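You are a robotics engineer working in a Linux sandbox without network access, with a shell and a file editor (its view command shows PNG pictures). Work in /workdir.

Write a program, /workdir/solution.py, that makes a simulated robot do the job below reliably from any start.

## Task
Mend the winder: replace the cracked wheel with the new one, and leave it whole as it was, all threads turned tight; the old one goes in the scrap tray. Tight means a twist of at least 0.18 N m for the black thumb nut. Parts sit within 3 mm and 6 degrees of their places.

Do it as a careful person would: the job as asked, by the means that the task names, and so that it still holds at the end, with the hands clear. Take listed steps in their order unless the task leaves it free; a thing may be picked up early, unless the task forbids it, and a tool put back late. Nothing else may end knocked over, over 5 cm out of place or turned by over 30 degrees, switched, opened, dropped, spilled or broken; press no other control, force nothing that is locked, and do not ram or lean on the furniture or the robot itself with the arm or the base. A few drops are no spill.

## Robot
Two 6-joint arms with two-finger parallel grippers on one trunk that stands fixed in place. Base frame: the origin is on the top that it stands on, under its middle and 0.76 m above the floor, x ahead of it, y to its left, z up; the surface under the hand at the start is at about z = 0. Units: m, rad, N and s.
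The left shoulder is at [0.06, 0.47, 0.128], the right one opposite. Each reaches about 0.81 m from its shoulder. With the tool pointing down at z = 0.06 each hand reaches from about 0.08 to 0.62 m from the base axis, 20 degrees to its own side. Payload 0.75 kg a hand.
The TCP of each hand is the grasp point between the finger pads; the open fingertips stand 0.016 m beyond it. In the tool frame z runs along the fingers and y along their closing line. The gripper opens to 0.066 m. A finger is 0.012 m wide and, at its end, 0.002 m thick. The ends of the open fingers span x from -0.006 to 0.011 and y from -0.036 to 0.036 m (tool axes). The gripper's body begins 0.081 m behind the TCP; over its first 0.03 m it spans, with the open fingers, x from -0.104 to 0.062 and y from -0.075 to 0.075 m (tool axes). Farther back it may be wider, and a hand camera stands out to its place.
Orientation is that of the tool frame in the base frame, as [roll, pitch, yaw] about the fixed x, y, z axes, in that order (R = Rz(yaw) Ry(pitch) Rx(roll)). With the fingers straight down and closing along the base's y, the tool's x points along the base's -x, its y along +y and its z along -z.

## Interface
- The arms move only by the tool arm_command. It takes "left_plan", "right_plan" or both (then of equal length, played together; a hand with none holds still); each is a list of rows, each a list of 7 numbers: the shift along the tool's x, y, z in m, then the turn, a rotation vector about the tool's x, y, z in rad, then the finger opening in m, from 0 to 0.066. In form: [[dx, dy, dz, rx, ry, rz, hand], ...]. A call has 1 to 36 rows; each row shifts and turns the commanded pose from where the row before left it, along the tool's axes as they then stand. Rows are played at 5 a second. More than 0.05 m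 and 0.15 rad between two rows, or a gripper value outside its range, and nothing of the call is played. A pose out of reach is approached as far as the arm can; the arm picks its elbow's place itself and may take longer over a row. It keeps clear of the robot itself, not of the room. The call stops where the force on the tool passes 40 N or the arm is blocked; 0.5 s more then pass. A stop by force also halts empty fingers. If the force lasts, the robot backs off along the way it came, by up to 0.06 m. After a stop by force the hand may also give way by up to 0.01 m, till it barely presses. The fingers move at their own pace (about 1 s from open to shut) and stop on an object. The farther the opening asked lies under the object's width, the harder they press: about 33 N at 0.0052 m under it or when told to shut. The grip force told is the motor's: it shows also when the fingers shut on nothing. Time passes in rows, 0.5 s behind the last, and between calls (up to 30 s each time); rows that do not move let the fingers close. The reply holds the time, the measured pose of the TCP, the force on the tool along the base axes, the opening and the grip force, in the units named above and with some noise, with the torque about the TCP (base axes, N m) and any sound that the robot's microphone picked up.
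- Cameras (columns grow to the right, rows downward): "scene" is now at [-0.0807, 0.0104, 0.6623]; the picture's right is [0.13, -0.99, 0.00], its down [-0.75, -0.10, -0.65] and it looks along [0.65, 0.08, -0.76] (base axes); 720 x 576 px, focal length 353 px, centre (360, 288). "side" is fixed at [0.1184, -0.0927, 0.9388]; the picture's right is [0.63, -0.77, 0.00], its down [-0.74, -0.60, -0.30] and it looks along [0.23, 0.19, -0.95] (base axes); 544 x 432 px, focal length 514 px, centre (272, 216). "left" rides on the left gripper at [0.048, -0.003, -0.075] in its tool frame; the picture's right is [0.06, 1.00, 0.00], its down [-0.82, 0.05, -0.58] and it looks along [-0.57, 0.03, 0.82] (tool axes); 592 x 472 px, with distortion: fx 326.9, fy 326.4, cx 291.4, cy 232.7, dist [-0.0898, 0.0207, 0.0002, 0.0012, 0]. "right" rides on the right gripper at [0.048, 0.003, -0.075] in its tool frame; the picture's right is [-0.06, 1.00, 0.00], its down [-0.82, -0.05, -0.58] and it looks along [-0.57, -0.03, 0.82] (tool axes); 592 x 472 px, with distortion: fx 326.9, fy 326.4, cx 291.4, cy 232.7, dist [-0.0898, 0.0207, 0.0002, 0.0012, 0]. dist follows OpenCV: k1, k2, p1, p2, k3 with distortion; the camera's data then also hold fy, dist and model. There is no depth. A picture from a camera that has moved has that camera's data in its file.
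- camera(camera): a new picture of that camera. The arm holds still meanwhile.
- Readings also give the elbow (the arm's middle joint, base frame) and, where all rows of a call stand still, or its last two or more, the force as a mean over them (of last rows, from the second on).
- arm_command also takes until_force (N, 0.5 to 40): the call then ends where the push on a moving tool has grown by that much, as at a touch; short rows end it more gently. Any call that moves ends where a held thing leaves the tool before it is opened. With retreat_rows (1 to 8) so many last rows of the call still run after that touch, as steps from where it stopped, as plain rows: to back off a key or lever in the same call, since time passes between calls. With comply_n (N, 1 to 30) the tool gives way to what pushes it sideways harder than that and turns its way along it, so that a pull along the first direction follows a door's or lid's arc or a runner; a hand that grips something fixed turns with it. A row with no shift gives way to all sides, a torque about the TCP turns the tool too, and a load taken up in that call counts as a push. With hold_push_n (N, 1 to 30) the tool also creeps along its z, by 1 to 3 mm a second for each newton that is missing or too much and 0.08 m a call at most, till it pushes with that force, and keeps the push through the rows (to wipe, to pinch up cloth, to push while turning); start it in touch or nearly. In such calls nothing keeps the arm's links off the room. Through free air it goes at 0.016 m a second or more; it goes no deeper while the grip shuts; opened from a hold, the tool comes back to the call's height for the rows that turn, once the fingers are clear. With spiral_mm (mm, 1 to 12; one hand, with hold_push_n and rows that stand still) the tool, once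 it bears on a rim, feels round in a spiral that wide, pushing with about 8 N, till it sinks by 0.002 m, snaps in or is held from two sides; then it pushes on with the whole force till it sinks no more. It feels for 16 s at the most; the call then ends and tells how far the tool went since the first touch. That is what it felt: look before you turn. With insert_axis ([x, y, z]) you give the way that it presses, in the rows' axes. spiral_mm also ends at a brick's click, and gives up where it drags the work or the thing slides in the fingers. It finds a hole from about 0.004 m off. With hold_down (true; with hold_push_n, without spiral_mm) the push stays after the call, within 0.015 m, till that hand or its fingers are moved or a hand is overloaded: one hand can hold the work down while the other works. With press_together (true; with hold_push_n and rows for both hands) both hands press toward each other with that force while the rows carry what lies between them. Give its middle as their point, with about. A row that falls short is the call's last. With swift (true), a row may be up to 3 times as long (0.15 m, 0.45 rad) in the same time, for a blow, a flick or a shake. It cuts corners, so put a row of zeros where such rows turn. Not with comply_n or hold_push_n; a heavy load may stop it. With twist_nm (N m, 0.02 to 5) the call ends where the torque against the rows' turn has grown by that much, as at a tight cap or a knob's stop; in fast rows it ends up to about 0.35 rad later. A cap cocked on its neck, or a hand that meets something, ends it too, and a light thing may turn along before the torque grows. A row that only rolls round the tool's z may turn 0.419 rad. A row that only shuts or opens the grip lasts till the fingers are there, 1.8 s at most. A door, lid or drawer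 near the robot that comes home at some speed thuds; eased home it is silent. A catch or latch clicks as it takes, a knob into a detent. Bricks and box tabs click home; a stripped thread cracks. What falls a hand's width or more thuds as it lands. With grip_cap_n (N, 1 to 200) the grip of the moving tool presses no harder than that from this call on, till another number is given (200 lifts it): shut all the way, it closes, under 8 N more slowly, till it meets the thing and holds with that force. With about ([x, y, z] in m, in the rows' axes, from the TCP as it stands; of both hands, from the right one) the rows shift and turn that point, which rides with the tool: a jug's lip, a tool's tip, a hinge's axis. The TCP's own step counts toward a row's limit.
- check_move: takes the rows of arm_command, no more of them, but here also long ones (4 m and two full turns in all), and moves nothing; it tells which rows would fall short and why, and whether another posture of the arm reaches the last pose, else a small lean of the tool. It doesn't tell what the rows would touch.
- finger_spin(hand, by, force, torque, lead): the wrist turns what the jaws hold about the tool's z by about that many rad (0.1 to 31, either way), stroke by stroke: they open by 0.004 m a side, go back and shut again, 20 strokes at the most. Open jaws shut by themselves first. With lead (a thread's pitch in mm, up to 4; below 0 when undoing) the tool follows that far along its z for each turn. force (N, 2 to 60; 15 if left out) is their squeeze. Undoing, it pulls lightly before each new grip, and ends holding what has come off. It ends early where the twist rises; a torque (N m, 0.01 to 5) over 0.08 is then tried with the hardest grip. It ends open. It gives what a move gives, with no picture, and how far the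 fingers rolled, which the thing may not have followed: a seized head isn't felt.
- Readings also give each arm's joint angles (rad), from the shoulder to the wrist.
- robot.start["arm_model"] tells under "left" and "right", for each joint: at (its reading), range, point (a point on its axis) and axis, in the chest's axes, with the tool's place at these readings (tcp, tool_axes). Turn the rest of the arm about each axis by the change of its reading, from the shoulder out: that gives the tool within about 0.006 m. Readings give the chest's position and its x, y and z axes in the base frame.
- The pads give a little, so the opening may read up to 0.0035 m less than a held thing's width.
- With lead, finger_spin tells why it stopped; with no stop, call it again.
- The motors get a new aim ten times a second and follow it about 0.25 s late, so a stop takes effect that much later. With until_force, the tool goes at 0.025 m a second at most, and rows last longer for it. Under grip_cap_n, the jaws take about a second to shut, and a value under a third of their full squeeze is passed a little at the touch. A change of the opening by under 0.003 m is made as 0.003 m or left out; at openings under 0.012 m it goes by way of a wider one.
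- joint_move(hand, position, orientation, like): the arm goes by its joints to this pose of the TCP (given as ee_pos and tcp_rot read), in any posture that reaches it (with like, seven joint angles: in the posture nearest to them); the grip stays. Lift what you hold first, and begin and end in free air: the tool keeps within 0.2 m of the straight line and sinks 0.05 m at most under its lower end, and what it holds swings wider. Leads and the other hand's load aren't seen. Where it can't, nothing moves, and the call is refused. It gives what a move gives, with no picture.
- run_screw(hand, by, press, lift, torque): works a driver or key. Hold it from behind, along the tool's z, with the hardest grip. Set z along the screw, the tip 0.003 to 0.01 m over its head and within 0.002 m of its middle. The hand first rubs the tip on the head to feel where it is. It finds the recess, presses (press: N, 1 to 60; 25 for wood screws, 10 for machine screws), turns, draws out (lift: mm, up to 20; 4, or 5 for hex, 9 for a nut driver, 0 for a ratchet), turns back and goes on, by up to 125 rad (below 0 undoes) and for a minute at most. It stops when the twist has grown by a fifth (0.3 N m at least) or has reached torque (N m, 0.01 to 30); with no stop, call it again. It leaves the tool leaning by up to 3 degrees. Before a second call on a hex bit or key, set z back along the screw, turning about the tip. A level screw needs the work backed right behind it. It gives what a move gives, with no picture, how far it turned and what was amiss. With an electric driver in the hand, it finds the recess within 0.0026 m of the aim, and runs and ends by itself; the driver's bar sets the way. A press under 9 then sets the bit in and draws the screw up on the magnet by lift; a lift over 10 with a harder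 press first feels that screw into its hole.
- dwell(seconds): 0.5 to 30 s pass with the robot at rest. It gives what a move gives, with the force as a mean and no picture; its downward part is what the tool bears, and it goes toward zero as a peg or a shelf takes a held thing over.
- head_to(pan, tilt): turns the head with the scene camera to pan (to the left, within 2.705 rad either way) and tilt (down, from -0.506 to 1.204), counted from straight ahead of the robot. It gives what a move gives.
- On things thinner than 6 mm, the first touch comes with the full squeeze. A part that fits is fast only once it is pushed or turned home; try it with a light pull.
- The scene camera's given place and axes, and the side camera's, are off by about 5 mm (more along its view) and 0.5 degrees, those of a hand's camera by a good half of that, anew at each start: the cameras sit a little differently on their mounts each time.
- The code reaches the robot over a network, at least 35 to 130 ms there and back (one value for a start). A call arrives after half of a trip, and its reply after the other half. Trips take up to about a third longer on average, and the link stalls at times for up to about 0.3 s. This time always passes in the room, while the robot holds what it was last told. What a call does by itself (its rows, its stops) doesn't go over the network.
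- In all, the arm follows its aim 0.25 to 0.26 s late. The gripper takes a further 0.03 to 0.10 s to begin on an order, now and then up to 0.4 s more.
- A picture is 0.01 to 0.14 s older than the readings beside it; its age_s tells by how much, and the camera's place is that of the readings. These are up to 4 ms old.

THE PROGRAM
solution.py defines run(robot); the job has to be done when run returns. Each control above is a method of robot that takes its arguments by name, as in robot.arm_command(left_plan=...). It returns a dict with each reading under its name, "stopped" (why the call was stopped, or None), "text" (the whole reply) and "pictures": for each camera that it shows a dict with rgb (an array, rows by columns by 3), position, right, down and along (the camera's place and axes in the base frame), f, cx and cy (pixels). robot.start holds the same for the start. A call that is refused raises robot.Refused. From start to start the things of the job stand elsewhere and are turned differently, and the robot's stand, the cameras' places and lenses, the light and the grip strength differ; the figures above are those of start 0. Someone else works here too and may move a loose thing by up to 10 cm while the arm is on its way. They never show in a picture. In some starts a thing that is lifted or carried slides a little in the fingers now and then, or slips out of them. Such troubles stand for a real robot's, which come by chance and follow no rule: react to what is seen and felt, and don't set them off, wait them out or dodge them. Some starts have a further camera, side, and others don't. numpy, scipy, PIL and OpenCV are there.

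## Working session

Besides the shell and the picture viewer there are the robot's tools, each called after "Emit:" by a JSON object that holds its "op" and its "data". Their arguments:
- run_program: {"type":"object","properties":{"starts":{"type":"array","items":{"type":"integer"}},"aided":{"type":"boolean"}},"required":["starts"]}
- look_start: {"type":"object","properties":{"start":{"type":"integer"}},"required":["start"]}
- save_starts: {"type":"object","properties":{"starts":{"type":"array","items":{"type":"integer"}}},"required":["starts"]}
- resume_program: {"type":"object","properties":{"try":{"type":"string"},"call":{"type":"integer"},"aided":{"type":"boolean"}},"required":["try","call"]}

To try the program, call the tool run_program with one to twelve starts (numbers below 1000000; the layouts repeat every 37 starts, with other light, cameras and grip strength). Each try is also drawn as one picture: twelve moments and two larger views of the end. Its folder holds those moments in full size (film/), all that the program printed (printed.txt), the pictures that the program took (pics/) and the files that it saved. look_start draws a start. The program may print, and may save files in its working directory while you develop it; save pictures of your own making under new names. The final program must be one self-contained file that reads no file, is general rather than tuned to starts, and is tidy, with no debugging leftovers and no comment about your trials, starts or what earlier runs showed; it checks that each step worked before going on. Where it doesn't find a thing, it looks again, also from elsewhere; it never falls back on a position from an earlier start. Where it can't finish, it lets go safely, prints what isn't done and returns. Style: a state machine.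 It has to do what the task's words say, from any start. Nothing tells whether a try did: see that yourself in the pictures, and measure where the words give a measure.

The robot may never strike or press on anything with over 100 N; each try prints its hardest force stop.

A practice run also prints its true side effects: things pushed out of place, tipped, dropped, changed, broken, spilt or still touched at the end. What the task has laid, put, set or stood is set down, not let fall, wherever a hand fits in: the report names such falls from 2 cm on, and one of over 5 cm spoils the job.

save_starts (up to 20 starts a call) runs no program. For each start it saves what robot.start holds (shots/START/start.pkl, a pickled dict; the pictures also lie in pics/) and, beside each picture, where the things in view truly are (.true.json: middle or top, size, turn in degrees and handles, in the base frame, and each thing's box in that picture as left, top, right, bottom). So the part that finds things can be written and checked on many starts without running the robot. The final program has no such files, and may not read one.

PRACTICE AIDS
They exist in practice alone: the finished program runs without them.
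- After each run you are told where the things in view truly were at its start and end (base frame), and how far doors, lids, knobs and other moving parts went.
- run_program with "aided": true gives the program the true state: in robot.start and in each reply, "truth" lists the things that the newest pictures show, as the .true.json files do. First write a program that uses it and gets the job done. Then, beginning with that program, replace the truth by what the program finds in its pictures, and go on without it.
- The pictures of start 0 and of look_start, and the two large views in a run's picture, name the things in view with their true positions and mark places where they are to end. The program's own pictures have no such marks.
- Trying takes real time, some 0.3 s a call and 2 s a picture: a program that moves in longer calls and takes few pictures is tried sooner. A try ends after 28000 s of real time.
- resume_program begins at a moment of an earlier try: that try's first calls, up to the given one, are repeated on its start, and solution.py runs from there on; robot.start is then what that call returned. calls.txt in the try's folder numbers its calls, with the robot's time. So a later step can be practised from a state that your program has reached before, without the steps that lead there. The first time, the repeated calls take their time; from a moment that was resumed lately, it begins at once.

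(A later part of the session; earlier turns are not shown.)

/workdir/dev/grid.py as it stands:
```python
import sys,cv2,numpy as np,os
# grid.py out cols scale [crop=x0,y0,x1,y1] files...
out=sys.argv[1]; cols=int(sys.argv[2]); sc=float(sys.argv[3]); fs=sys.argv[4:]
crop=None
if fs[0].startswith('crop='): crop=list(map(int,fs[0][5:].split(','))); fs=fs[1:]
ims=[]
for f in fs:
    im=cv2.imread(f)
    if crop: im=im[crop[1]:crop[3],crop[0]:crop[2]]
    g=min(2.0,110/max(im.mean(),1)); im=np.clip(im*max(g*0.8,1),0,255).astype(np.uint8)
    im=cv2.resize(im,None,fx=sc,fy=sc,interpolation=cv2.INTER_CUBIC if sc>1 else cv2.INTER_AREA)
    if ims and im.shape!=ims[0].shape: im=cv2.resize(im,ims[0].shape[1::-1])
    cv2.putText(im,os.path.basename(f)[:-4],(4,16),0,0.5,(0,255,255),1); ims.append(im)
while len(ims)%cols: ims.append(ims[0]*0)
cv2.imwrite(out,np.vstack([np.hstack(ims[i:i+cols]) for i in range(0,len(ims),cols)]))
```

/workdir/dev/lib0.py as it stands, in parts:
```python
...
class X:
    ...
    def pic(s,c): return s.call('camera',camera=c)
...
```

Emit:
{"op": "run_program", "data": {"starts": [6], "aided": true}}

```text
start 6: the program ran to its end; ended at 151 s after 162 calls; force stops 0; side effects: none; picture: runs/004_start6/film.png
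truly, at the start (base frame, m): crank wheel middle [0.265, 0.061, 0.047], turned -90.0 degrees; winder spindle middle [0.265, -0.033, 0.046], turned -90.0 degrees; teal bobbin middle [0.265, -0.033, 0.056], turned -90.0 degrees; teal cotton reel middle [0.265, -0.088, 0.046], turned -90.0 degrees; new wheel middle [0.245, -0.185, 0.022], turned -90.0 degrees; steel bridge middle [0.265, 0.0, 0.056], turned -90.0 degrees; black thumb nut middle [0.224, 0.0, 0.067], turned -90.0 degrees; black thumb nut middle [0.306, 0.0, 0.067], turned -90.0 degrees; cracked wheel middle [0.265, 0.0, 0.039], turned -90.0 degrees; scrap tray top [0.27, 0.195, 0.013], turned -90.0 degrees; scrap tray middle [0.27, 0.195, 0.02], turned -90.0 degrees; bobbin winder middle [0.265, 0.0, 0.042], turned -90.0 degrees; beige work board middle [0.29, 0.0, 0.012], turned -90.0 degrees; leaflet middle [0.558, -0.147, 0.133], turned -86.0 degrees; crumpled tissue middle [0.568, 0.271, 0.008], its own corners [[0.56, 0.295, 0.0], [0.55, 0.259, 0.0], [0.576, 0.251, 0.0], [0.591, 0.287, 0.0]], 56% lying open; bottle cap middle [0.609, 0.355, 0.185], turned -78.0 degrees
truly, at the end (base frame, m): crank wheel middle [0.265, 0.061, 0.047], turned -90.0 degrees; winder spindle middle [0.265, -0.033, 0.046], turned -90.0 degrees; teal bobbin middle [0.265, -0.033, 0.056], turned -90.0 degrees; teal cotton reel middle [0.265, -0.088, 0.046], turned -90.0 degrees; new wheel middle [0.245, -0.185, 0.022], turned -90.0 degrees; steel bridge middle [0.265, 0.0, 0.056], turned -90.0 degrees; black thumb nut middle [0.224, 0.0, 0.067], turned -90.0 degrees; black thumb nut middle [0.306, 0.0, 0.067], turned -90.0 degrees; cracked wheel middle [0.265, 0.0, 0.039], turned -90.0 degrees; scrap tray top [0.27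, 0.195, 0.013], turned -90.0 degrees; leaflet middle [0.558, -0.147, 0.133], turned -86.0 degrees; beige work board middle [0.29, 0.0, 0.012], turned -90.0 degrees; bobbin winder middle [0.265, 0.0, 0.042], turned -90.0 degrees; scrap tray middle [0.27, 0.195, 0.02], turned -90.0 degrees; handwritten list middle [0.344, 0.477, 0.0], its own corners [[0.217, 0.491, 0.0], [0.288, 0.362, 0.0], [0.472, 0.462, 0.0], [0.401, 0.592, 0.0]], 100% lying open; bottle cap middle [0.609, 0.355, 0.185], turned -78.0 degrees
8] F [-7.9, 12.7, -4.2] T [-0.2, -0.06, 0.04] gap 0.066 0.1 
-60 2 t 101.0 [317.   -0.9 139.8] [  5.27   5.62 -59.81] F [-5.5, 12.9, -3.7] T [-0.18, -0.05, -0.04] gap 0.066 0.1 
-60 3 t 102.5 [289.   14.8 184.4] [ -6.43   3.93 -59.99] F [7.4, -12.2, 4.5] T [0.22, 0.06, 0.02] gap 0.066 0.0 
   e [  45.9   19.9  158.7 -125.5 -180.1 1080.1] qc-q [ -4.4 -34.9   6.6   3.7  -2.6  -4.7] dp [-3.8  4.2 59.3]
   e [-2.5  5.2  2.7  2.8 -2.5 -0.5] qc-q [-1.2  8.   9.4  2.  -5.1  0.3] dp [-0.6 -0.4  3.5]
   e [ 0.4  4.  -3.8  2.2  4.6 -0.2] qc-q [-4.1 12.   5.5  5.9 -0.5 -1.8] dp [0.6 0.2 0.9]
   e [ 0.6 -3.7 -3.7  0.4  1.5  0.6] qc-q [-2.4  8.4  5.5  6.3 -2.9 -1.4] dp [ 0.1  0.7 -3. ]
   e [ 0.3 -3.7 -0.2 -2.2 -2.8 -0.1] qc-q [ -2.9 -38.6   5.3   1.6  -5.7  -2.8] dp [-0.5  0.4 -2. ]
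   e [ 0.4  0.9 -0.1 -1.1 -2.6  0.5] qc-q [ -2.5 -37.6   5.5   0.9  -3.1  -1.7] dp [-0.3  0.5  0.5]
  =e [ 0.5  1.5 -0.1  2.6 -2.3  0.9] qc-q [-2.5  9.9  5.4  3.4 -5.6 -1.7] dp [0.5 0.8 0.7]
0 0 t 109.8 [293.1  11.6 125.7] [ 0.09 -0.11 -0.02] F [-2.0, 4.6, 0.3] T [0.04, 0.08, 0.0] gap 0.066 0.0 
0 1 t 111.2 [333.7  -4.6 157.6] [-0.09  0.23  0.09] F [-7.4, 13.3, -4.4] T [-0.11, -0.09, 0.02] gap 0.066 0.1 
0 2 t 112.5 [283.7   8.9 143. ] [-3.69  5.91 -0.01] F [6.6, -12.2, 1.4] T [0.19, 0.05, -0.06] gap 0.066 0.1 
0 3 t 113.9 [335.8  43.4 190.7] [-5.36 -1.48 -0.16] F [0.0, -0.7, -3.9] T [-0.19, -0.08, 0.02] gap 0.066 0.1 
obl t 118.1 [281.   26.1 110.1] [ 22.71 -20.02  88.76] F [-4.6, 12.8, -1.3] T [-0.19, -0.09, -0.05] gap 0.066 0.1 
obl t 122.9 [266.4   0.6 134.2] [  1.6  -30.57  -3.74] F [2.5, -10.1, 0.6] T [0.2, 0.08, 0.06] gap 0.066 0.1 
obl t 127.8 [317.   89.5 120.3] [-22.07 -21.47 -87.79] F [6.6, -6.2, -0.6] T [0.16, 0.13, -0.08] gap 0.066 0.0 
obl t 132.0 [300.   89.5 130.6] [-14.88 -26.1  -58.83] F [4.3, -7.9, 0.3] T [0.16, 0.11, -0.01] gap 0.066 0.1 
 t 137.8 [ 295.3 -183.6  159.8] [-0.09  0.23 -0.09] F [-3.7, -6.3, -1.6] T [-0.08, -0.02, -0.01] gap 0.066 0.1 
 t 140.4 [ 294.  -185.1   69. ] [-0.09  0.11 -0.15] F [-3.4, -4.6, -0.4] T [0.16, -0.22, 0.01] gap 0.066 0.1 
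 t 142.4 [ 269.2 -184.8   69.5] [0.02 0.   0.38] F [2.8, 6.0, -1.5] T [-0.03, -0.04, 0.01] gap 0.066 0.1 
 t 145.2 [299.4 -98.3 161.8] [ 0.09 -0.23  0.09] F [0.2, 0.7, -3.4] T [-0.17, 0.05, 0.03] gap 0.066 0.0 
 t 147.9 [315.1   0.6 133.4] [0.21 0.11 0.09] F [-3.5, -6.6, -3.7] T [0.17, -0.17, -0.01] gap 0.066 0.2 
 t 150.5 [400.4 -60.3 139.4] [ 0.02  0.17 -0.03] F [6.3, 5.8, 1.4] T [-0.16, 0.21, -0.01] gap 0.066 0.1
```

```bash
cd /workdir; P=runs/004_start6/pics; ls $P/*png | wc -l; python3 dev/grid.py dev/a.png 8 0.4 crop=0,0,592,330 $(ls $P/*left.png $P/*right.png | grep -v 000_); grep -A7 -m3 '^   e' runs/004_start6/printed.txt | head -24
```

```text
54
   e [ 228.5  377.2 -239.9    0.9 -147.   230.3] qc-q [-0.1  0.4  0.3 -0.4  0.  -0.1] dp [ 34.2 138.6 101.1]
   e [-4.3 -2.8  2.5 -1.2 -2.2 -3. ] qc-q [ 0.7  9.2 -5.5  3.8 -7.2  2. ] dp [-2.1 -1.2 -0.6]
   e [ 0.6 -0.5 -5.9  5.4  2.9  0.6] qc-q [ -4.4 -30.5   2.1   0.4  -4.3  -4.4] dp [ 0.9  1.3 -2. ]
   e [-0.5 -0.1 -5.9  2.8 -0.1  0.2] qc-q [  0.2 -10.3 -11.4   6.6   4.9   2.2] dp [-0.3  1.4 -1.8]
   e [-0.1  0.5  1.4  2.6 -2.3 -0.1] qc-q [ -1.7 -10.1  -9.9   9.2  -1.9  -0.8] dp [0.4 0.3 0.7]
   e [-0.4  0.2  0.6 -1.4  1.7  0.3] qc-q [ -2.4 -10.9   2.7   8.1  -2.6  -0. ] dp [-0.2 -0.7  0.3]
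  =e [-0.3  0.3  0.4 -1.6 -5.3  0.4] qc-q [ -1.9 -10.5   3.1  -1.2  -0.3  -0.4] dp [-0.8  0.7  0.3]
0 0 t 9.4 [282.9  18.5 125.2] [ 0.21  0.23 -0.02] F [0.7, 0.0, -0.2] T [-0.19, -0.03, 0.04] gap 0.066 0.0 
0 1 t 10.8 [326.   -4.8 162.1] [-0.32 -0.17 -0.09] F [-7.3, 12.9, -4.6] T [-0.21, -0.07, 0.04] gap 0.066 0.1 
0 2 t 12.0 [320.7   2.  138.1] [ 1.11 -8.02 -0.01] F [6.9, -13.5, 1.8] T [0.18, 0.14, 0.01] gap 0.066 0.0 
```

View /workdir/dev/a.png

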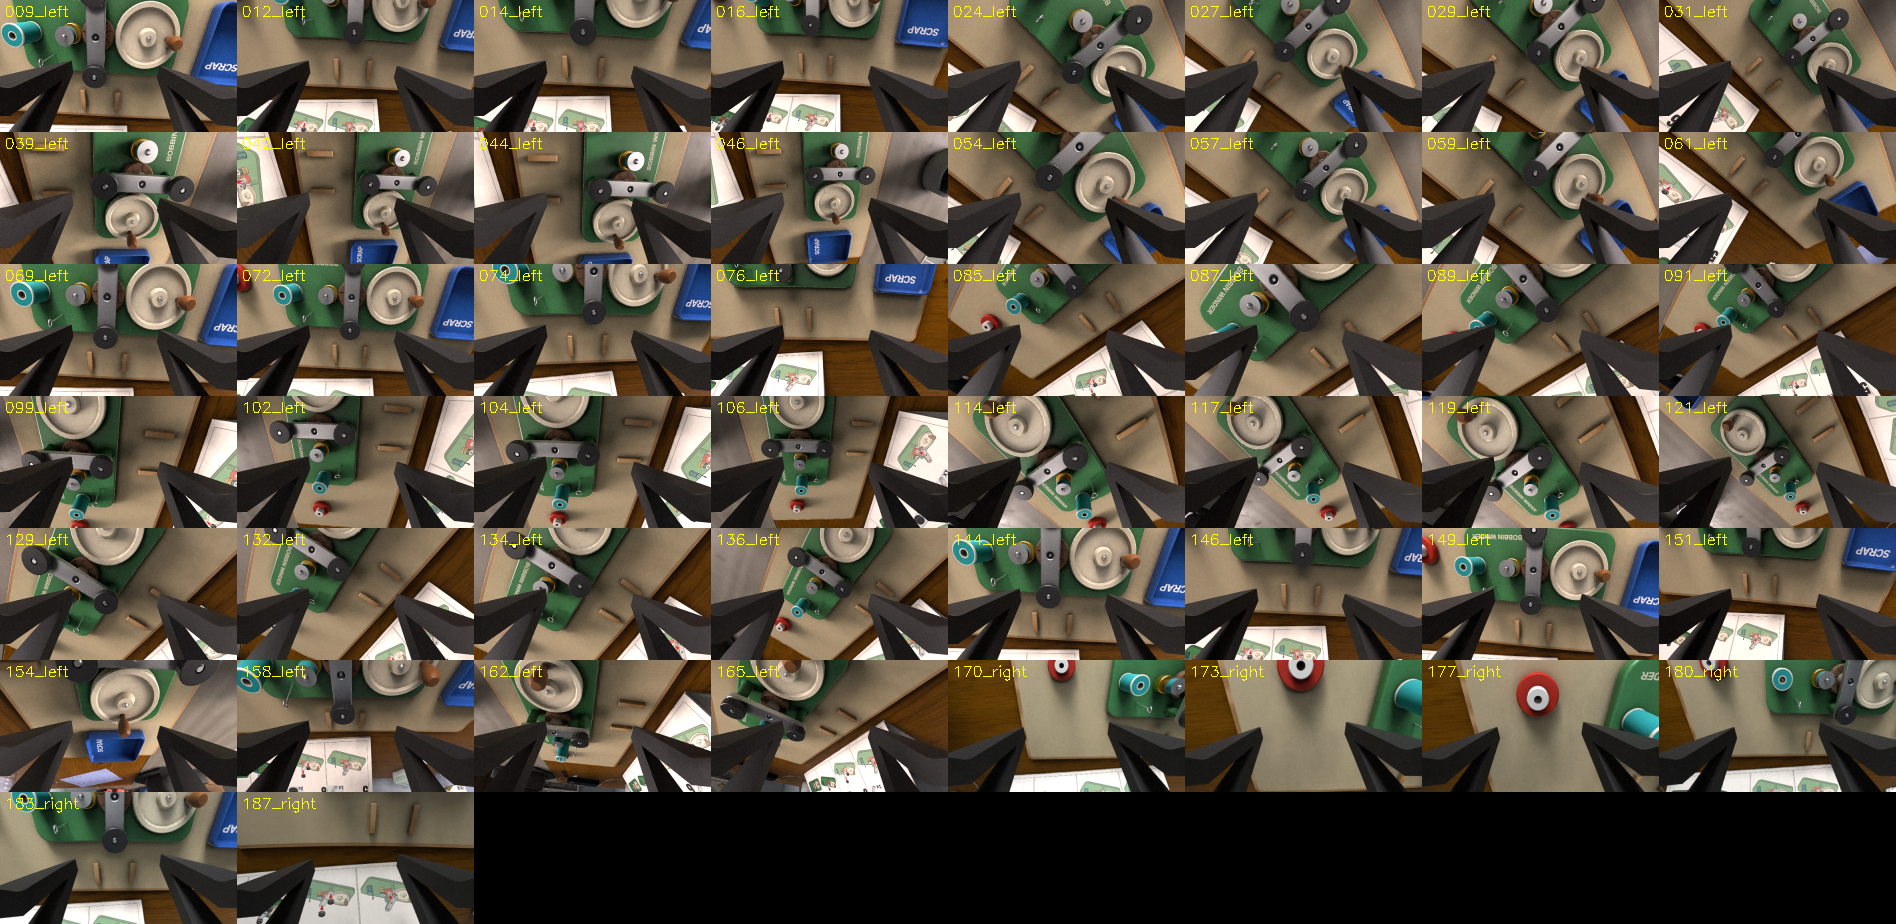

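```bash
cd /workdir; python3 - <<'E'
import cv2,numpy as np
im=cv2.imread('runs/003_start0/pics/008_left.png')[:,:,::-1]
def c(x,y,r=2): return im[y-r:y+r+1,x-r:x+r+1].reshape(-1,3).mean(0).round()
for n,(x,y) in dict(green=(200,90),beige=(200,250),cream=(410,140),steel=(315,200),bobbin=(235,168),brass=(250,137),teal=(150,140),white=(125,143),black=(315,75),brown=(290,140),wood=(262,275),handle=(490,180),blue=(570,200),red=(20,90),finger=(100,210)).items(): print(n,c(x,y,1))
print(im[70:90,160:220].reshape(-1,3).std(0)); d=im[70:90,160:220].astype(float); print((d[...,1]-d[...,0]).std())
print(im[15:35,250].astype(int).T); print(im[140,340:370].astype(int).T)
E
P=runs/004_start6/pics; python3 dev/grid.py dev/a.png 2 2 crop=100,0,560,260 $P/177_right.png $P/165_left.png $P/162_left.png $P/154_left.png
```

```text
green [39. 74. 47.]
beige [72. 70. 57.]
cream [114. 115. 101.]
steel [62. 69. 76.]
bobbin [75. 82. 87.]
brass [72. 52. 12.]
teal [17. 78. 84.]
white [148. 156. 155.]
black [29. 33. 33.]
brown [49. 40. 32.]
wood [74. 68. 50.]
handle [65. 45. 25.]
blue [15. 36. 76.]
red [92. 25. 18.]
finger [11. 13. 12.]
[2.51870282 2.41354842 2.37130766]
1.4903110693185277
[[ 90  86  88  87  86  88  87  81  78  77  68  66  69  54  66  92  77  65
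   66  53]
 [ 90  87  88  87  88  88  86  79  78  75  69  77  95  91 105 132 114  98
   99  86]
 [ 70  68  71  70  67  68  68  63  62  61  55  57  69  63  82 113  95  75
   74  59]]
[[ 66  67  64  64  43  37  39  41  43  47  48  44  41  24  16  15  28  40
   46  52  53  57  77  84  89  99 104 106 107 104]
 [ 76  77  70  64  39  30  30  32  33  35  41  38  40  33  30  30  39  50
   54  57  59  63  81  85  90 102 106 110 109 107]
 [ 78  79  74  65  36  23  22  22  22  25  30  28  28  20  17  17  30  41
   45  50  53  54  71  78  80  89  95  98  99  94]]
```

View /workdir/dev/a.png

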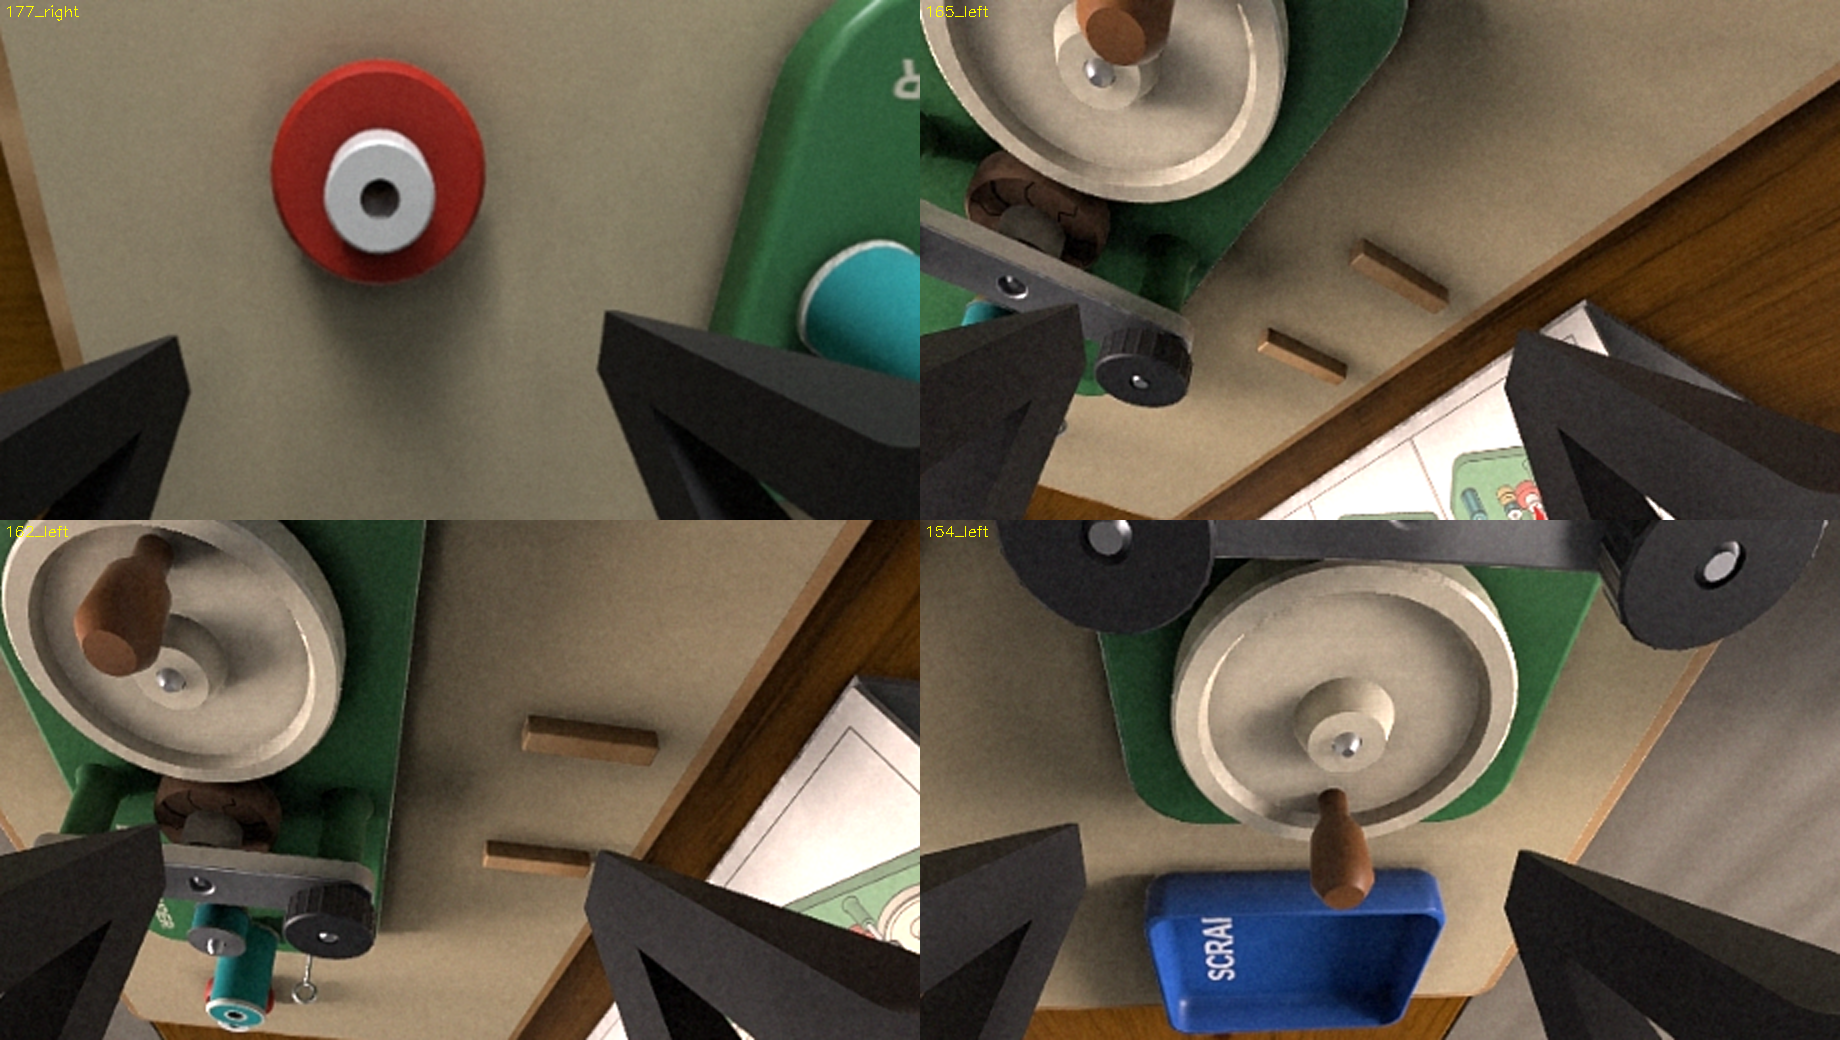

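```bash
cd /workdir; cat > dev/vis.py <<'E'
import math, cv2, numpy as np
from scipy.spatial.transform import Rotation
def pose(p=(0,0,0), w=(0,0,0)):
    T=np.eye(4); T[:3,:3]=Rotation.from_rotvec(np.array(w,float)).as_matrix(); T[:3,3]=p; return T
def rotvec(T): return Rotation.from_matrix(T[:3,:3]).as_rotvec()
def apply(T,P): return np.asarray(P)@T[:3,:3].T+T[:3,3]
inv=np.linalg.inv
COL=dict(green=(39,74,47),beige=(88,86,69),cream=(114,115,101),steel=(72,78,84),brass=(80,58,12),teal=(17,78,84),white=(140,146,146),
  black=(27,29,31),brown=(52,38,30),wood=(78,60,40),blue=(15,36,76),red=(92,25,18),hole=(30,30,30),desk=(50,32,12))
class Solid:
    def __init__(s,name,colour,x,y,z0,z1,r,hx=0.,hy=0.,bevel=0.,foot=0.,edge=True):
        s.name,s.colour,s.edge=name,colour,edge; s.x,s.y,s.z0,s.z1,s.r,s.hx,s.hy=x,y,z0,z1,r,hx,hy
        a=(np.arange(64)+.5)*math.pi/32; c,n=np.cos(a),np.sin(a)
        s.points=np.vstack([np.c_[x+np.sign(c)*hx+q*c,y+np.sign(n)*hy+q*n,np.full(64,z)] for z,q in ((z0,r-foot),(z0+foot,r),(z1-bevel,r),(z1,r-bevel))])
    def depth(s,o,d):
        t=(np.linspace(s.z1,s.z0,2+int((s.z1-s.z0)/2.5))[:,None]-o[2])/d[:,2]
        x=np.maximum(np.abs(o[0]+t*d[:,0]-s.x)-s.hx,0); y=np.maximum(np.abs(o[1]+t*d[:,1]-s.y)-s.hy,0)
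        return np.where((x*x+y*y<s.r*s.r)&(t>0),t,np.inf).min(0)
class View:
    def __init__(s,pic):
        s.rgb=pic['rgb'].astype(np.float32); s.h,s.w=s.rgb.shape[:2]
        s.f=np.array([pic['f'],pic.get('fy',pic['f'])]); s.c=np.array([pic['cx'],pic['cy']]); s.dist=np.array(pic.get('dist',np.zeros(5)),float)
        U,_,V=np.linalg.svd(np.array([pic['right'],pic['down'],pic['along']]).T)
        s.T=np.eye(4); s.T[:3,:3]=U@V; s.T[:3,3]=np.array(pic['position'])*1000
        s.free=np.ones((s.h,s.w),np.uint8)
    def pixel(s,P):
        x,y=(P[:,:2]/np.maximum(P[:,2:],1e-3)).T; k1,k2,p1,p2,k3=s.dist; r=np.minimum(x*x+y*y,2.5); g=1+r*(k1+r*(k2+r*k3))
        return np.c_[x*g+2*p1*x*y+p2*(r+2*x*x),y*g+p1*(r+2*y*y)+2*p2*x*y]*s.f+s.c
    def rays(s,uv):
        d=np.c_[(uv-s.c)/s.f,np.ones(len(uv))]
        for _ in range(5): d[:,:2]+=(uv-s.pixel(d))/s.f
        return d
    def usable(s,uv):
        i=np.round(uv).astype(int); ok=(i>=2).all(-1)&(i[...,0]<s.w-2)&(i[...,1]<s.h-2)
        return ok&(s.free[np.clip(i[...,1],0,s.h-1),np.clip(i[...,0],0,s.w-1)]>0)
    def sample(s,uv,img=None):
        m=uv.reshape(len(uv),-1,2).astype(np.float32); img=s.rgb if img is None else img
        return cv2.remap(img,m,None,cv2.INTER_LINEAR,borderMode=cv2.BORDER_REPLICATE).reshape(uv.shape[:-1]+img.shape[2:])
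def outline(view,solids,T,others=(),step=4.):
    """T: body->camera. returns dict of arrays"""
    rows=[]
    for k,s in enumerate(solids):
        if not s.edge: continue
        C=apply(T,s.points)
        if C[:,2].min()<10: continue
        u=C[:,:2]/C[:,2:]*view.f; a=cv2.convexHull(u.astype(np.float32),returnPoints=False)[:,0]; b=np.roll(a,-1)
        L=np.r_[0,np.cumsum(np.linalg.norm(u[b]-u[a],axis=1))]; n=int(np.clip(L[-1]/step,10,400))
        at=(np.arange(n)+.5)*L[-1]/n; i=np.searchsorted(L,at)-1
        rows.append(np.c_[np.full(n,k),a[i],b[i],(at-L[i])/(L[i+1]-L[i])])
    rows=np.vstack(rows); k,a,b=rows[:,:3].astype(int).T; w=rows[:,3:]
    V=np.array([s.points for s in solids]); P=V[k,a]*(1-w)+V[k,b]*w; D=V[k,b]-V[k,a]
    C=apply(T,P); uv=view.pixel(C); t=view.pixel(apply(T,P+0.01*D/np.linalg.norm(D,axis=1)[:,None]))-uv
    t/=np.linalg.norm(t,axis=1)[:,None]; n=np.c_[t[:,1],-t[:,0]]
    ok=view.usable(uv)&view.usable(uv+3*n)&view.usable(uv-3*n)&(np.abs(C[:,:2]/C[:,2:]).max(1)<1.3)
    k,a,b,w,P,C,uv,n=[v[ok] for v in (k,a,b,w,P,C,uv,n)]
    d=view.rays(np.vstack([uv-2*n,uv+3*n])); Z=[]; names=[]
    for ss,Ts in [(solids,T),*others]:
        Ti=inv(Ts); e=d@Ti[:3,:3].T
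        for s in ss: Z.append(s.depth(Ti[:3,3],e)); names.append(s.colour)
    Z=np.array(Z); m=len(k); Z[k,m+np.arange(m)]=np.inf; Z[k,np.arange(m)]=np.minimum(Z[k,np.arange(m)],C[:,2]+0.5)
    first=Z.argmin(0); z=Z.min(0); col=np.array([COL[c] for c in names],float)
    ci,co=col[first[:m]],col[first[m:]]
    ok=(first[:m]==k)&np.isfinite(z[m:])&(z[m:]>C[:,2]-2.5)&(np.abs(ci-co).max(1)>15)
    return {key:v[ok] for key,v in dict(k=k,a=a,b=b,w=w,P=P,uv=uv,n=n,ci=ci,co=co).items()}
def contrast(E):
    d=E['ci']-E['co']; d=d-0.8*d.mean(1,keepdims=True)
    return d/np.linalg.norm(d,axis=1)[:,None]
def search(view,E,reach):
    n=E['n']; t=np.c_[-n[:,1],n[:,0]]; s=np.arange(-reach-3,reach+3.01,.5)
    g=E['uv'][:,None,None]+s[None,:,None,None]*n[:,None,None]+np.array([-1.5,0,1.5])[None,None,:,None]*t[:,None,None]
    prof=np.einsum('nsc,nc->ns',view.sample(g).mean(2),contrast(E))
    x=np.arange(-6,7)*.5; ker=-x*np.exp(-x*x/2/1.0**2); ker/=np.abs(ker).sum()/2
    G=np.lib.stride_tricks.sliding_window_view(prof,13,axis=1)@ker; s=s[6:-6]
    G=G*view.usable(g[:,6:-6,1])
    j=(G*np.exp(-.3*(s/reach)**2)).argmax(1); inside=(j>0)&(j<len(s)-1); j=np.clip(j,1,len(s)-2); r=np.arange(len(j))
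    a,b,c=G[r,j-1],G[r,j],G[r,j+1]
    off=s[j]+.5*np.clip((a-c)/np.minimum(a-2*b+c,-1e-6)/2,-1,1)
    return off,b*inside
def jac(view,T,P,n,T0=None):
    C=apply(T,P); u=view.pixel(C); g=np.stack([((view.pixel(C+e*.01)-u)*n).sum(1)/.01 for e in np.eye(3)],1)@T[:3,:3]
    return np.c_[g,np.cross(P,g)],u
def refine(view,solids,T,info,others=(),reaches=(8,4,2.5,2.5),carried=(),T0=None):
    T0=T.copy() if T0 is None else T0
    for reach in reaches:
        E=outline(view,solids,T,[*others,*[(s,T@R) for s,R in carried]])
        if len(E['k'])<8: return T,None,0,0
        off,st=search(view,E,reach); U=E['uv']+off[:,None]*E['n']; w0=np.clip(st/6,0,1)**2*(st>2)
        for it in range(5):
            J,u=jac(view,T,E['P'],E['n']); r=((U-u)*E['n']).sum(1); sc=max(.5,reach*.6**(it+1)*.8)
            w=w0/(1+(r/sc)**2)**2/1.0
            D=inv(T)@T0; H=J.T@(J*w[:,None])+info
            x=np.linalg.solve(H,J.T@(w*r)+info@np.r_[D[:3,3],rotvec(D)]); T=T@pose(x[:3],x[3:])
    E['r']=r; E['st']=st; E['U']=U; E['wt']=w
    return T,E,((np.abs(r)<1)&(st>2)).mean(),inv(H)
def coarse(view,solids,T,reach,others=()):
    E=outline(view,solids,T,others,step=8); d=contrast(E)
    img=cv2.GaussianBlur(view.rgb,(0,0),2); s=np.arange(-reach,reach+1,3.); sh=np.stack(np.meshgrid(s,s),-1).reshape(-1,2)
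    a=(E['uv']-4*E['n'])[:,None]+sh; b=(E['uv']+4*E['n'])[:,None]+sh
    sc=np.clip(np.einsum('nsc,nc->ns',view.sample(a,img)-view.sample(b,img),d),-15,15)*view.usable(a)*view.usable(b)
    best=sh[sc.sum(0).argmax()]; m=np.median(E['uv'],0); r=view.rays(np.array([m,m+best])); r/=np.linalg.norm(r,axis=1)[:,None]
    return pose(w=np.cross(r[0],r[1]))@T
E
cat > dev/ba.py <<'E'
import sys,pickle,json,glob; sys.path.insert(0,'dev')
from vis import *
np.set_printoptions(precision=2,suppress=True,linewidth=200)
PAR=dict(px=56,py=110,pr=12,pz0=13,pz1=26,pb=1.5,cy=61,cr=40,cz0=27,cz1=37,cb=1,sy=-33,sr=12,sz1=37,br=10,bz0=50,bz1=62,ry=-88,rr=12.5,rz1=66,rt=11,rh=4.5,
 nx=41,nr=13.2,nz1=74,nb=0.8,gw=10,gz1=60,wr=20,wz1=37,ex=110,ey=25,el=15,ew=3,ez=23,pcx=0,pcy=0,fr=2.0,fz=74,ccx=0,scx=0,rcx=0)
try: PAR.update(json.load(open('dev/par.json')))
except: pass
def model(p):
    g=type('P',(),p); S=Solid
    return [S('board','beige',25,0,0,9,8,116,246,edge=False),
     S('plate','green',g.pcx,g.pcy,g.pz0,g.pz1,g.pr,g.px-g.pr,g.py-g.pr,bevel=g.pb),
     S('crank','cream',g.ccx,g.cy,g.cz0,g.cz1,g.cr,bevel=g.cb,foot=g.cb),S('handle','brown',2,91,37,67,8,edge=False),
     S('brass','brass',g.scx,g.sy,27,g.sz1,g.sr,bevel=1),S('shaft','brass',0,g.sy,37,50,6,edge=False),
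     S('thread','teal',0,g.sy,g.bz0,60.5,g.br,edge=False),S('bobbin','steel',g.scx,g.sy,g.bz1-1,g.bz1,g.br),
     S('reel','teal',0,g.ry,26,64,g.rr,edge=False),S('rim','white',g.rcx,g.ry,g.rz1-1.5,g.rz1,g.rr),S('label','teal',g.rcx,g.ry,g.rz1,g.rz1+.1,g.rt),S('eye','white',g.rcx,g.ry,g.rz1+.1,g.rz1+.2,g.rh),
     *[S('post','green',x*41,0,26,52,8,edge=False) for x in (-1,1)],
     S('old','brown',0,0,27,g.wz1,g.wr,bevel=1),S('hub','steel',0,0,37,51,9,edge=False),
     S('bridge','steel',0,0,52,g.gz1,g.gw,43,bevel=.5),
     *[S('nut','black',x*g.nx,0,60,g.nz1,g.nr,bevel=g.nb) for x in (-1,1)],
     *[S('stud','white',x*g.nx,0,g.fz-.1,g.fz+.3,g.fr) for x in (-1,1)],
     *[S('rest','wood',g.ex,y*g.ey,9,g.ez,.5,g.el-.5,g.ew-.5) for y in (-1,1)],
     S('tray','blue',5,195,9,31,8,47,42,edge=False)]
def fingers(v,hand):
    sg=1 if hand=='left' else -1
    m=np.ones((v.h,v.w),np.uint8)
    for P in ([(-5,195),(188,150),(194,190),(90,480),(-5,480)],[(600,215),(398,160),(392,205),(490,480),(600,480)]):
        P=np.array(P); 
        if sg<0: P=np.c_[586-P[:,0],P[:,1]]
        cv2.fillPoly(m,[P.astype(np.int32)],0)
    v.free=m
def draw(v,E,sc=2):
    im=cv2.resize(np.clip(v.rgb[:300,:,::-1]*1.5,0,255).astype(np.uint8),None,fx=sc,fy=sc,interpolation=cv2.INTER_CUBIC)
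    for u,U,w in zip(E['U']-E['r'][:,None]*E['n'],E['U'],E['wt']):
        cv2.circle(im,tuple(np.round((u+.5)*sc-.5).astype(int)),1,(0,255,0) if w>.2 else (0,0,255),-1)
    return im
if __name__=='__main__':
    views=[]
    for f,o in (('runs/003_start0',[315,0,0]),('runs/004_start6',[265,0,0])):
        st,log=pickle.load(open(f+'/log.pkl','rb')); last=st
        for n,k,r in log:
            if n!='camera': last=r; continue
            h=k['camera']
            if h=='scene' or last[h+'_finger_gap']<0.06: continue
            v=View(r['pictures'][h]); fingers(v,h); v.T0=inv(v.T)@pose(o); v.tag=(f[5:8],h,last['t']); v.last=last
            M=model(PAR)
            if len(outline(v,M,v.T0)['k'])<150: continue
            T=coarse(v,M,v.T0,45); info=np.diag([1/10**2]*3+[1/.1**2]*3)
            v.fit,v.E,v.q,_=refine(v,M,T,info,reaches=(12,8,4,2.5)); views.append(v)
    print([round(v.q,2) for v in views])
    free=[k for k in PAR if k not in ('nx','nz1')]
    P0=dict(PAR)
    for it in range(6):
        M=model(PAR); V=np.array([s.points for s in M]); dV=[(np.array([s.points for s in model({**PAR,k:PAR[k]+.01})])-V)/.01 for k in free]
        H=np.eye(len(free))/3**2; g=np.array([(P0[k]-PAR[k])/9 for k in free])
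        for v in views:
            v.fit,v.E,v.q,_=refine(v,M,v.fit,np.diag([1e-4]*3+[1]*3),reaches=(5 if it<3 else 2.5,))
            E=v.E
            if v.q<.3: continue
            J,u=jac(v,v.fit,E['P'],E['n']); r=((E['U']-u)*E['n']).sum(1); w=np.clip(E['st']/6,0,1)**2/(1+(r/(2 if it<3 else .7))**2)**2
            K=np.stack([((d[E['k'],E['a']]*(1-E['w'])+d[E['k'],E['b']]*E['w'])*J[:,:3]).sum(1) for d in dV],1)
            A=J.T@(J*w[:,None]); B=J.T@(K*w[:,None]); H+=K.T@(K*w[:,None])-B.T@np.linalg.solve(A,B); g+=K.T@(w*r)-B.T@np.linalg.solve(A,J.T@(w*r))
        x=np.linalg.solve(H,g)
        for k,d in zip(free,x): PAR[k]+=d
    print(' '.join(f'{k}={PAR[k]:.2f}({s:.2f})' for k,s in zip(free,np.sqrt(np.diag(inv(H))))))
    print([round(v.q,2) for v in views]); json.dump(PAR,open('dev/par.json','w'))
    pickle.dump([(v.tag,v.T,v.T0,v.fit,v.q,v.last) for v in views],open('dev/fits.pkl','wb'))
    cv2.imwrite('dev/a.png',np.vstack([np.hstack([draw(views[i],views[i].E,1.5) for i in r]) for r in ((1,3),(4,5),(13,-4))]))
E
time python3 dev/ba.py
```

```text
[np.float64(0.67), np.float64(0.65), np.float64(0.65), np.float64(0.43), np.float64(0.53), np.float64(0.55), np.float64(0.66), np.float64(0.6), np.float64(0.58), np.float64(0.61), np.float64(0.55), np.float64(0.57), np.float64(0.48), np.float64(0.53), np.float64(0.54), np.float64(0.46), np.float64(0.49), np.float64(0.51), np.float64(0.53), np.float64(0.53), np.float64(0.53), np.float64(0.56), np.float64(0.64), np.float64(0.66), np.float64(0.59), np.float64(0.58), np.float64(0.62), np.float64(0.56), np.float64(0.57), np.float64(0.62), np.float64(0.66), np.float64(0.6), np.float64(0.64), np.float64(0.61), np.float64(0.55), np.float64(0.56), np.float64(0.5), np.float64(0.6), np.float64(0.53), np.float64(0.51), np.float64(0.48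), np.float64(0.61), np.float64(0.65), np.float64(0.57), np.float64(0.69), np.float64(0.64), np.float64(0.54), np.float64(0.54), np.float64(0.6), np.float64(0.58), np.float64(0.76), np.float64(0.65), np.float64(0.6)]
px=55.08(0.05) py=109.55(0.11) pr=19.31(0.11) pz0=13.20(0.49) pz1=23.24(0.99) pb=3.22(0.99) cy=60.72(0.05) cr=39.90(0.04) cz0=24.49(0.94) cz1=37.21(0.94) cb=0.99(0.95) sy=-32.82(0.03) sr=11.82(0.04) sz1=40.33(0.63) br=10.20(0.02) bz0=50.00(3.00) bz1=61.19(0.11) ry=-87.81(0.08) rr=12.39(0.03) rz1=64.89(0.13) rt=11.00(0.02) rh=4.86(0.03) nr=13.19(0.02) nb=1.34(0.12) gw=9.93(0.02) gz1=58.19(0.14) wr=20.05(0.04) wz1=36.29(0.23) ex=108.48(0.18) ey=24.29(0.04) el=15.58(0.15) ew=1.85(0.04) ez=16.13(0.21) pcx=-0.27(0.04) pcy=0.09(0.05) fr=2.24(1.96) fz=73.81(2.42) ccx=-0.27(0.03) scx=-0.16(0.03) rcx=-0.18(0.04)
[np.float64(0.79), np.float64(0.81), np.float64(0.8), np.float64(0.75), np.float64(0.74), np.float64(0.79), np.float64(0.86), np.float64(0.86), np.float64(0.9), np.float64(0.81), np.float64(0.79), np.float64(0.79), np.float64(0.77), np.float64(0.74), np.float64(0.77), np.float64(0.72), np.float64(0.71), np.float64(0.78), np.float64(0.76), np.float64(0.82), np.float64(0.77), np.float64(0.86), np.float64(0.88), np.float64(0.9), np.float64(0.86), np.float64(0.87), np.float64(0.77), np.float64(0.72), np.float64(0.76), np.float64(0.76), np.float64(0.74), np.float64(0.74), np.float64(0.75), np.float64(0.77), np.float64(0.81), np.float64(0.74), np.float64(0.75), np.float64(0.73), np.float64(0.75), np.float64(0.47), np.float64(0.7), np.float64(0.78), np.float64(0.88), np.float64(0.86), np.float64(0.86), np.float64(0.81), np.float64(0.75), np.float64(0.84), np.float64(0.81), np.float64(0.76), np.float64(0.87), np.float64(0.82), np.float64(0.87)]
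real	0m9.458s
user	0m9.727s
sys	0m0.691s
```

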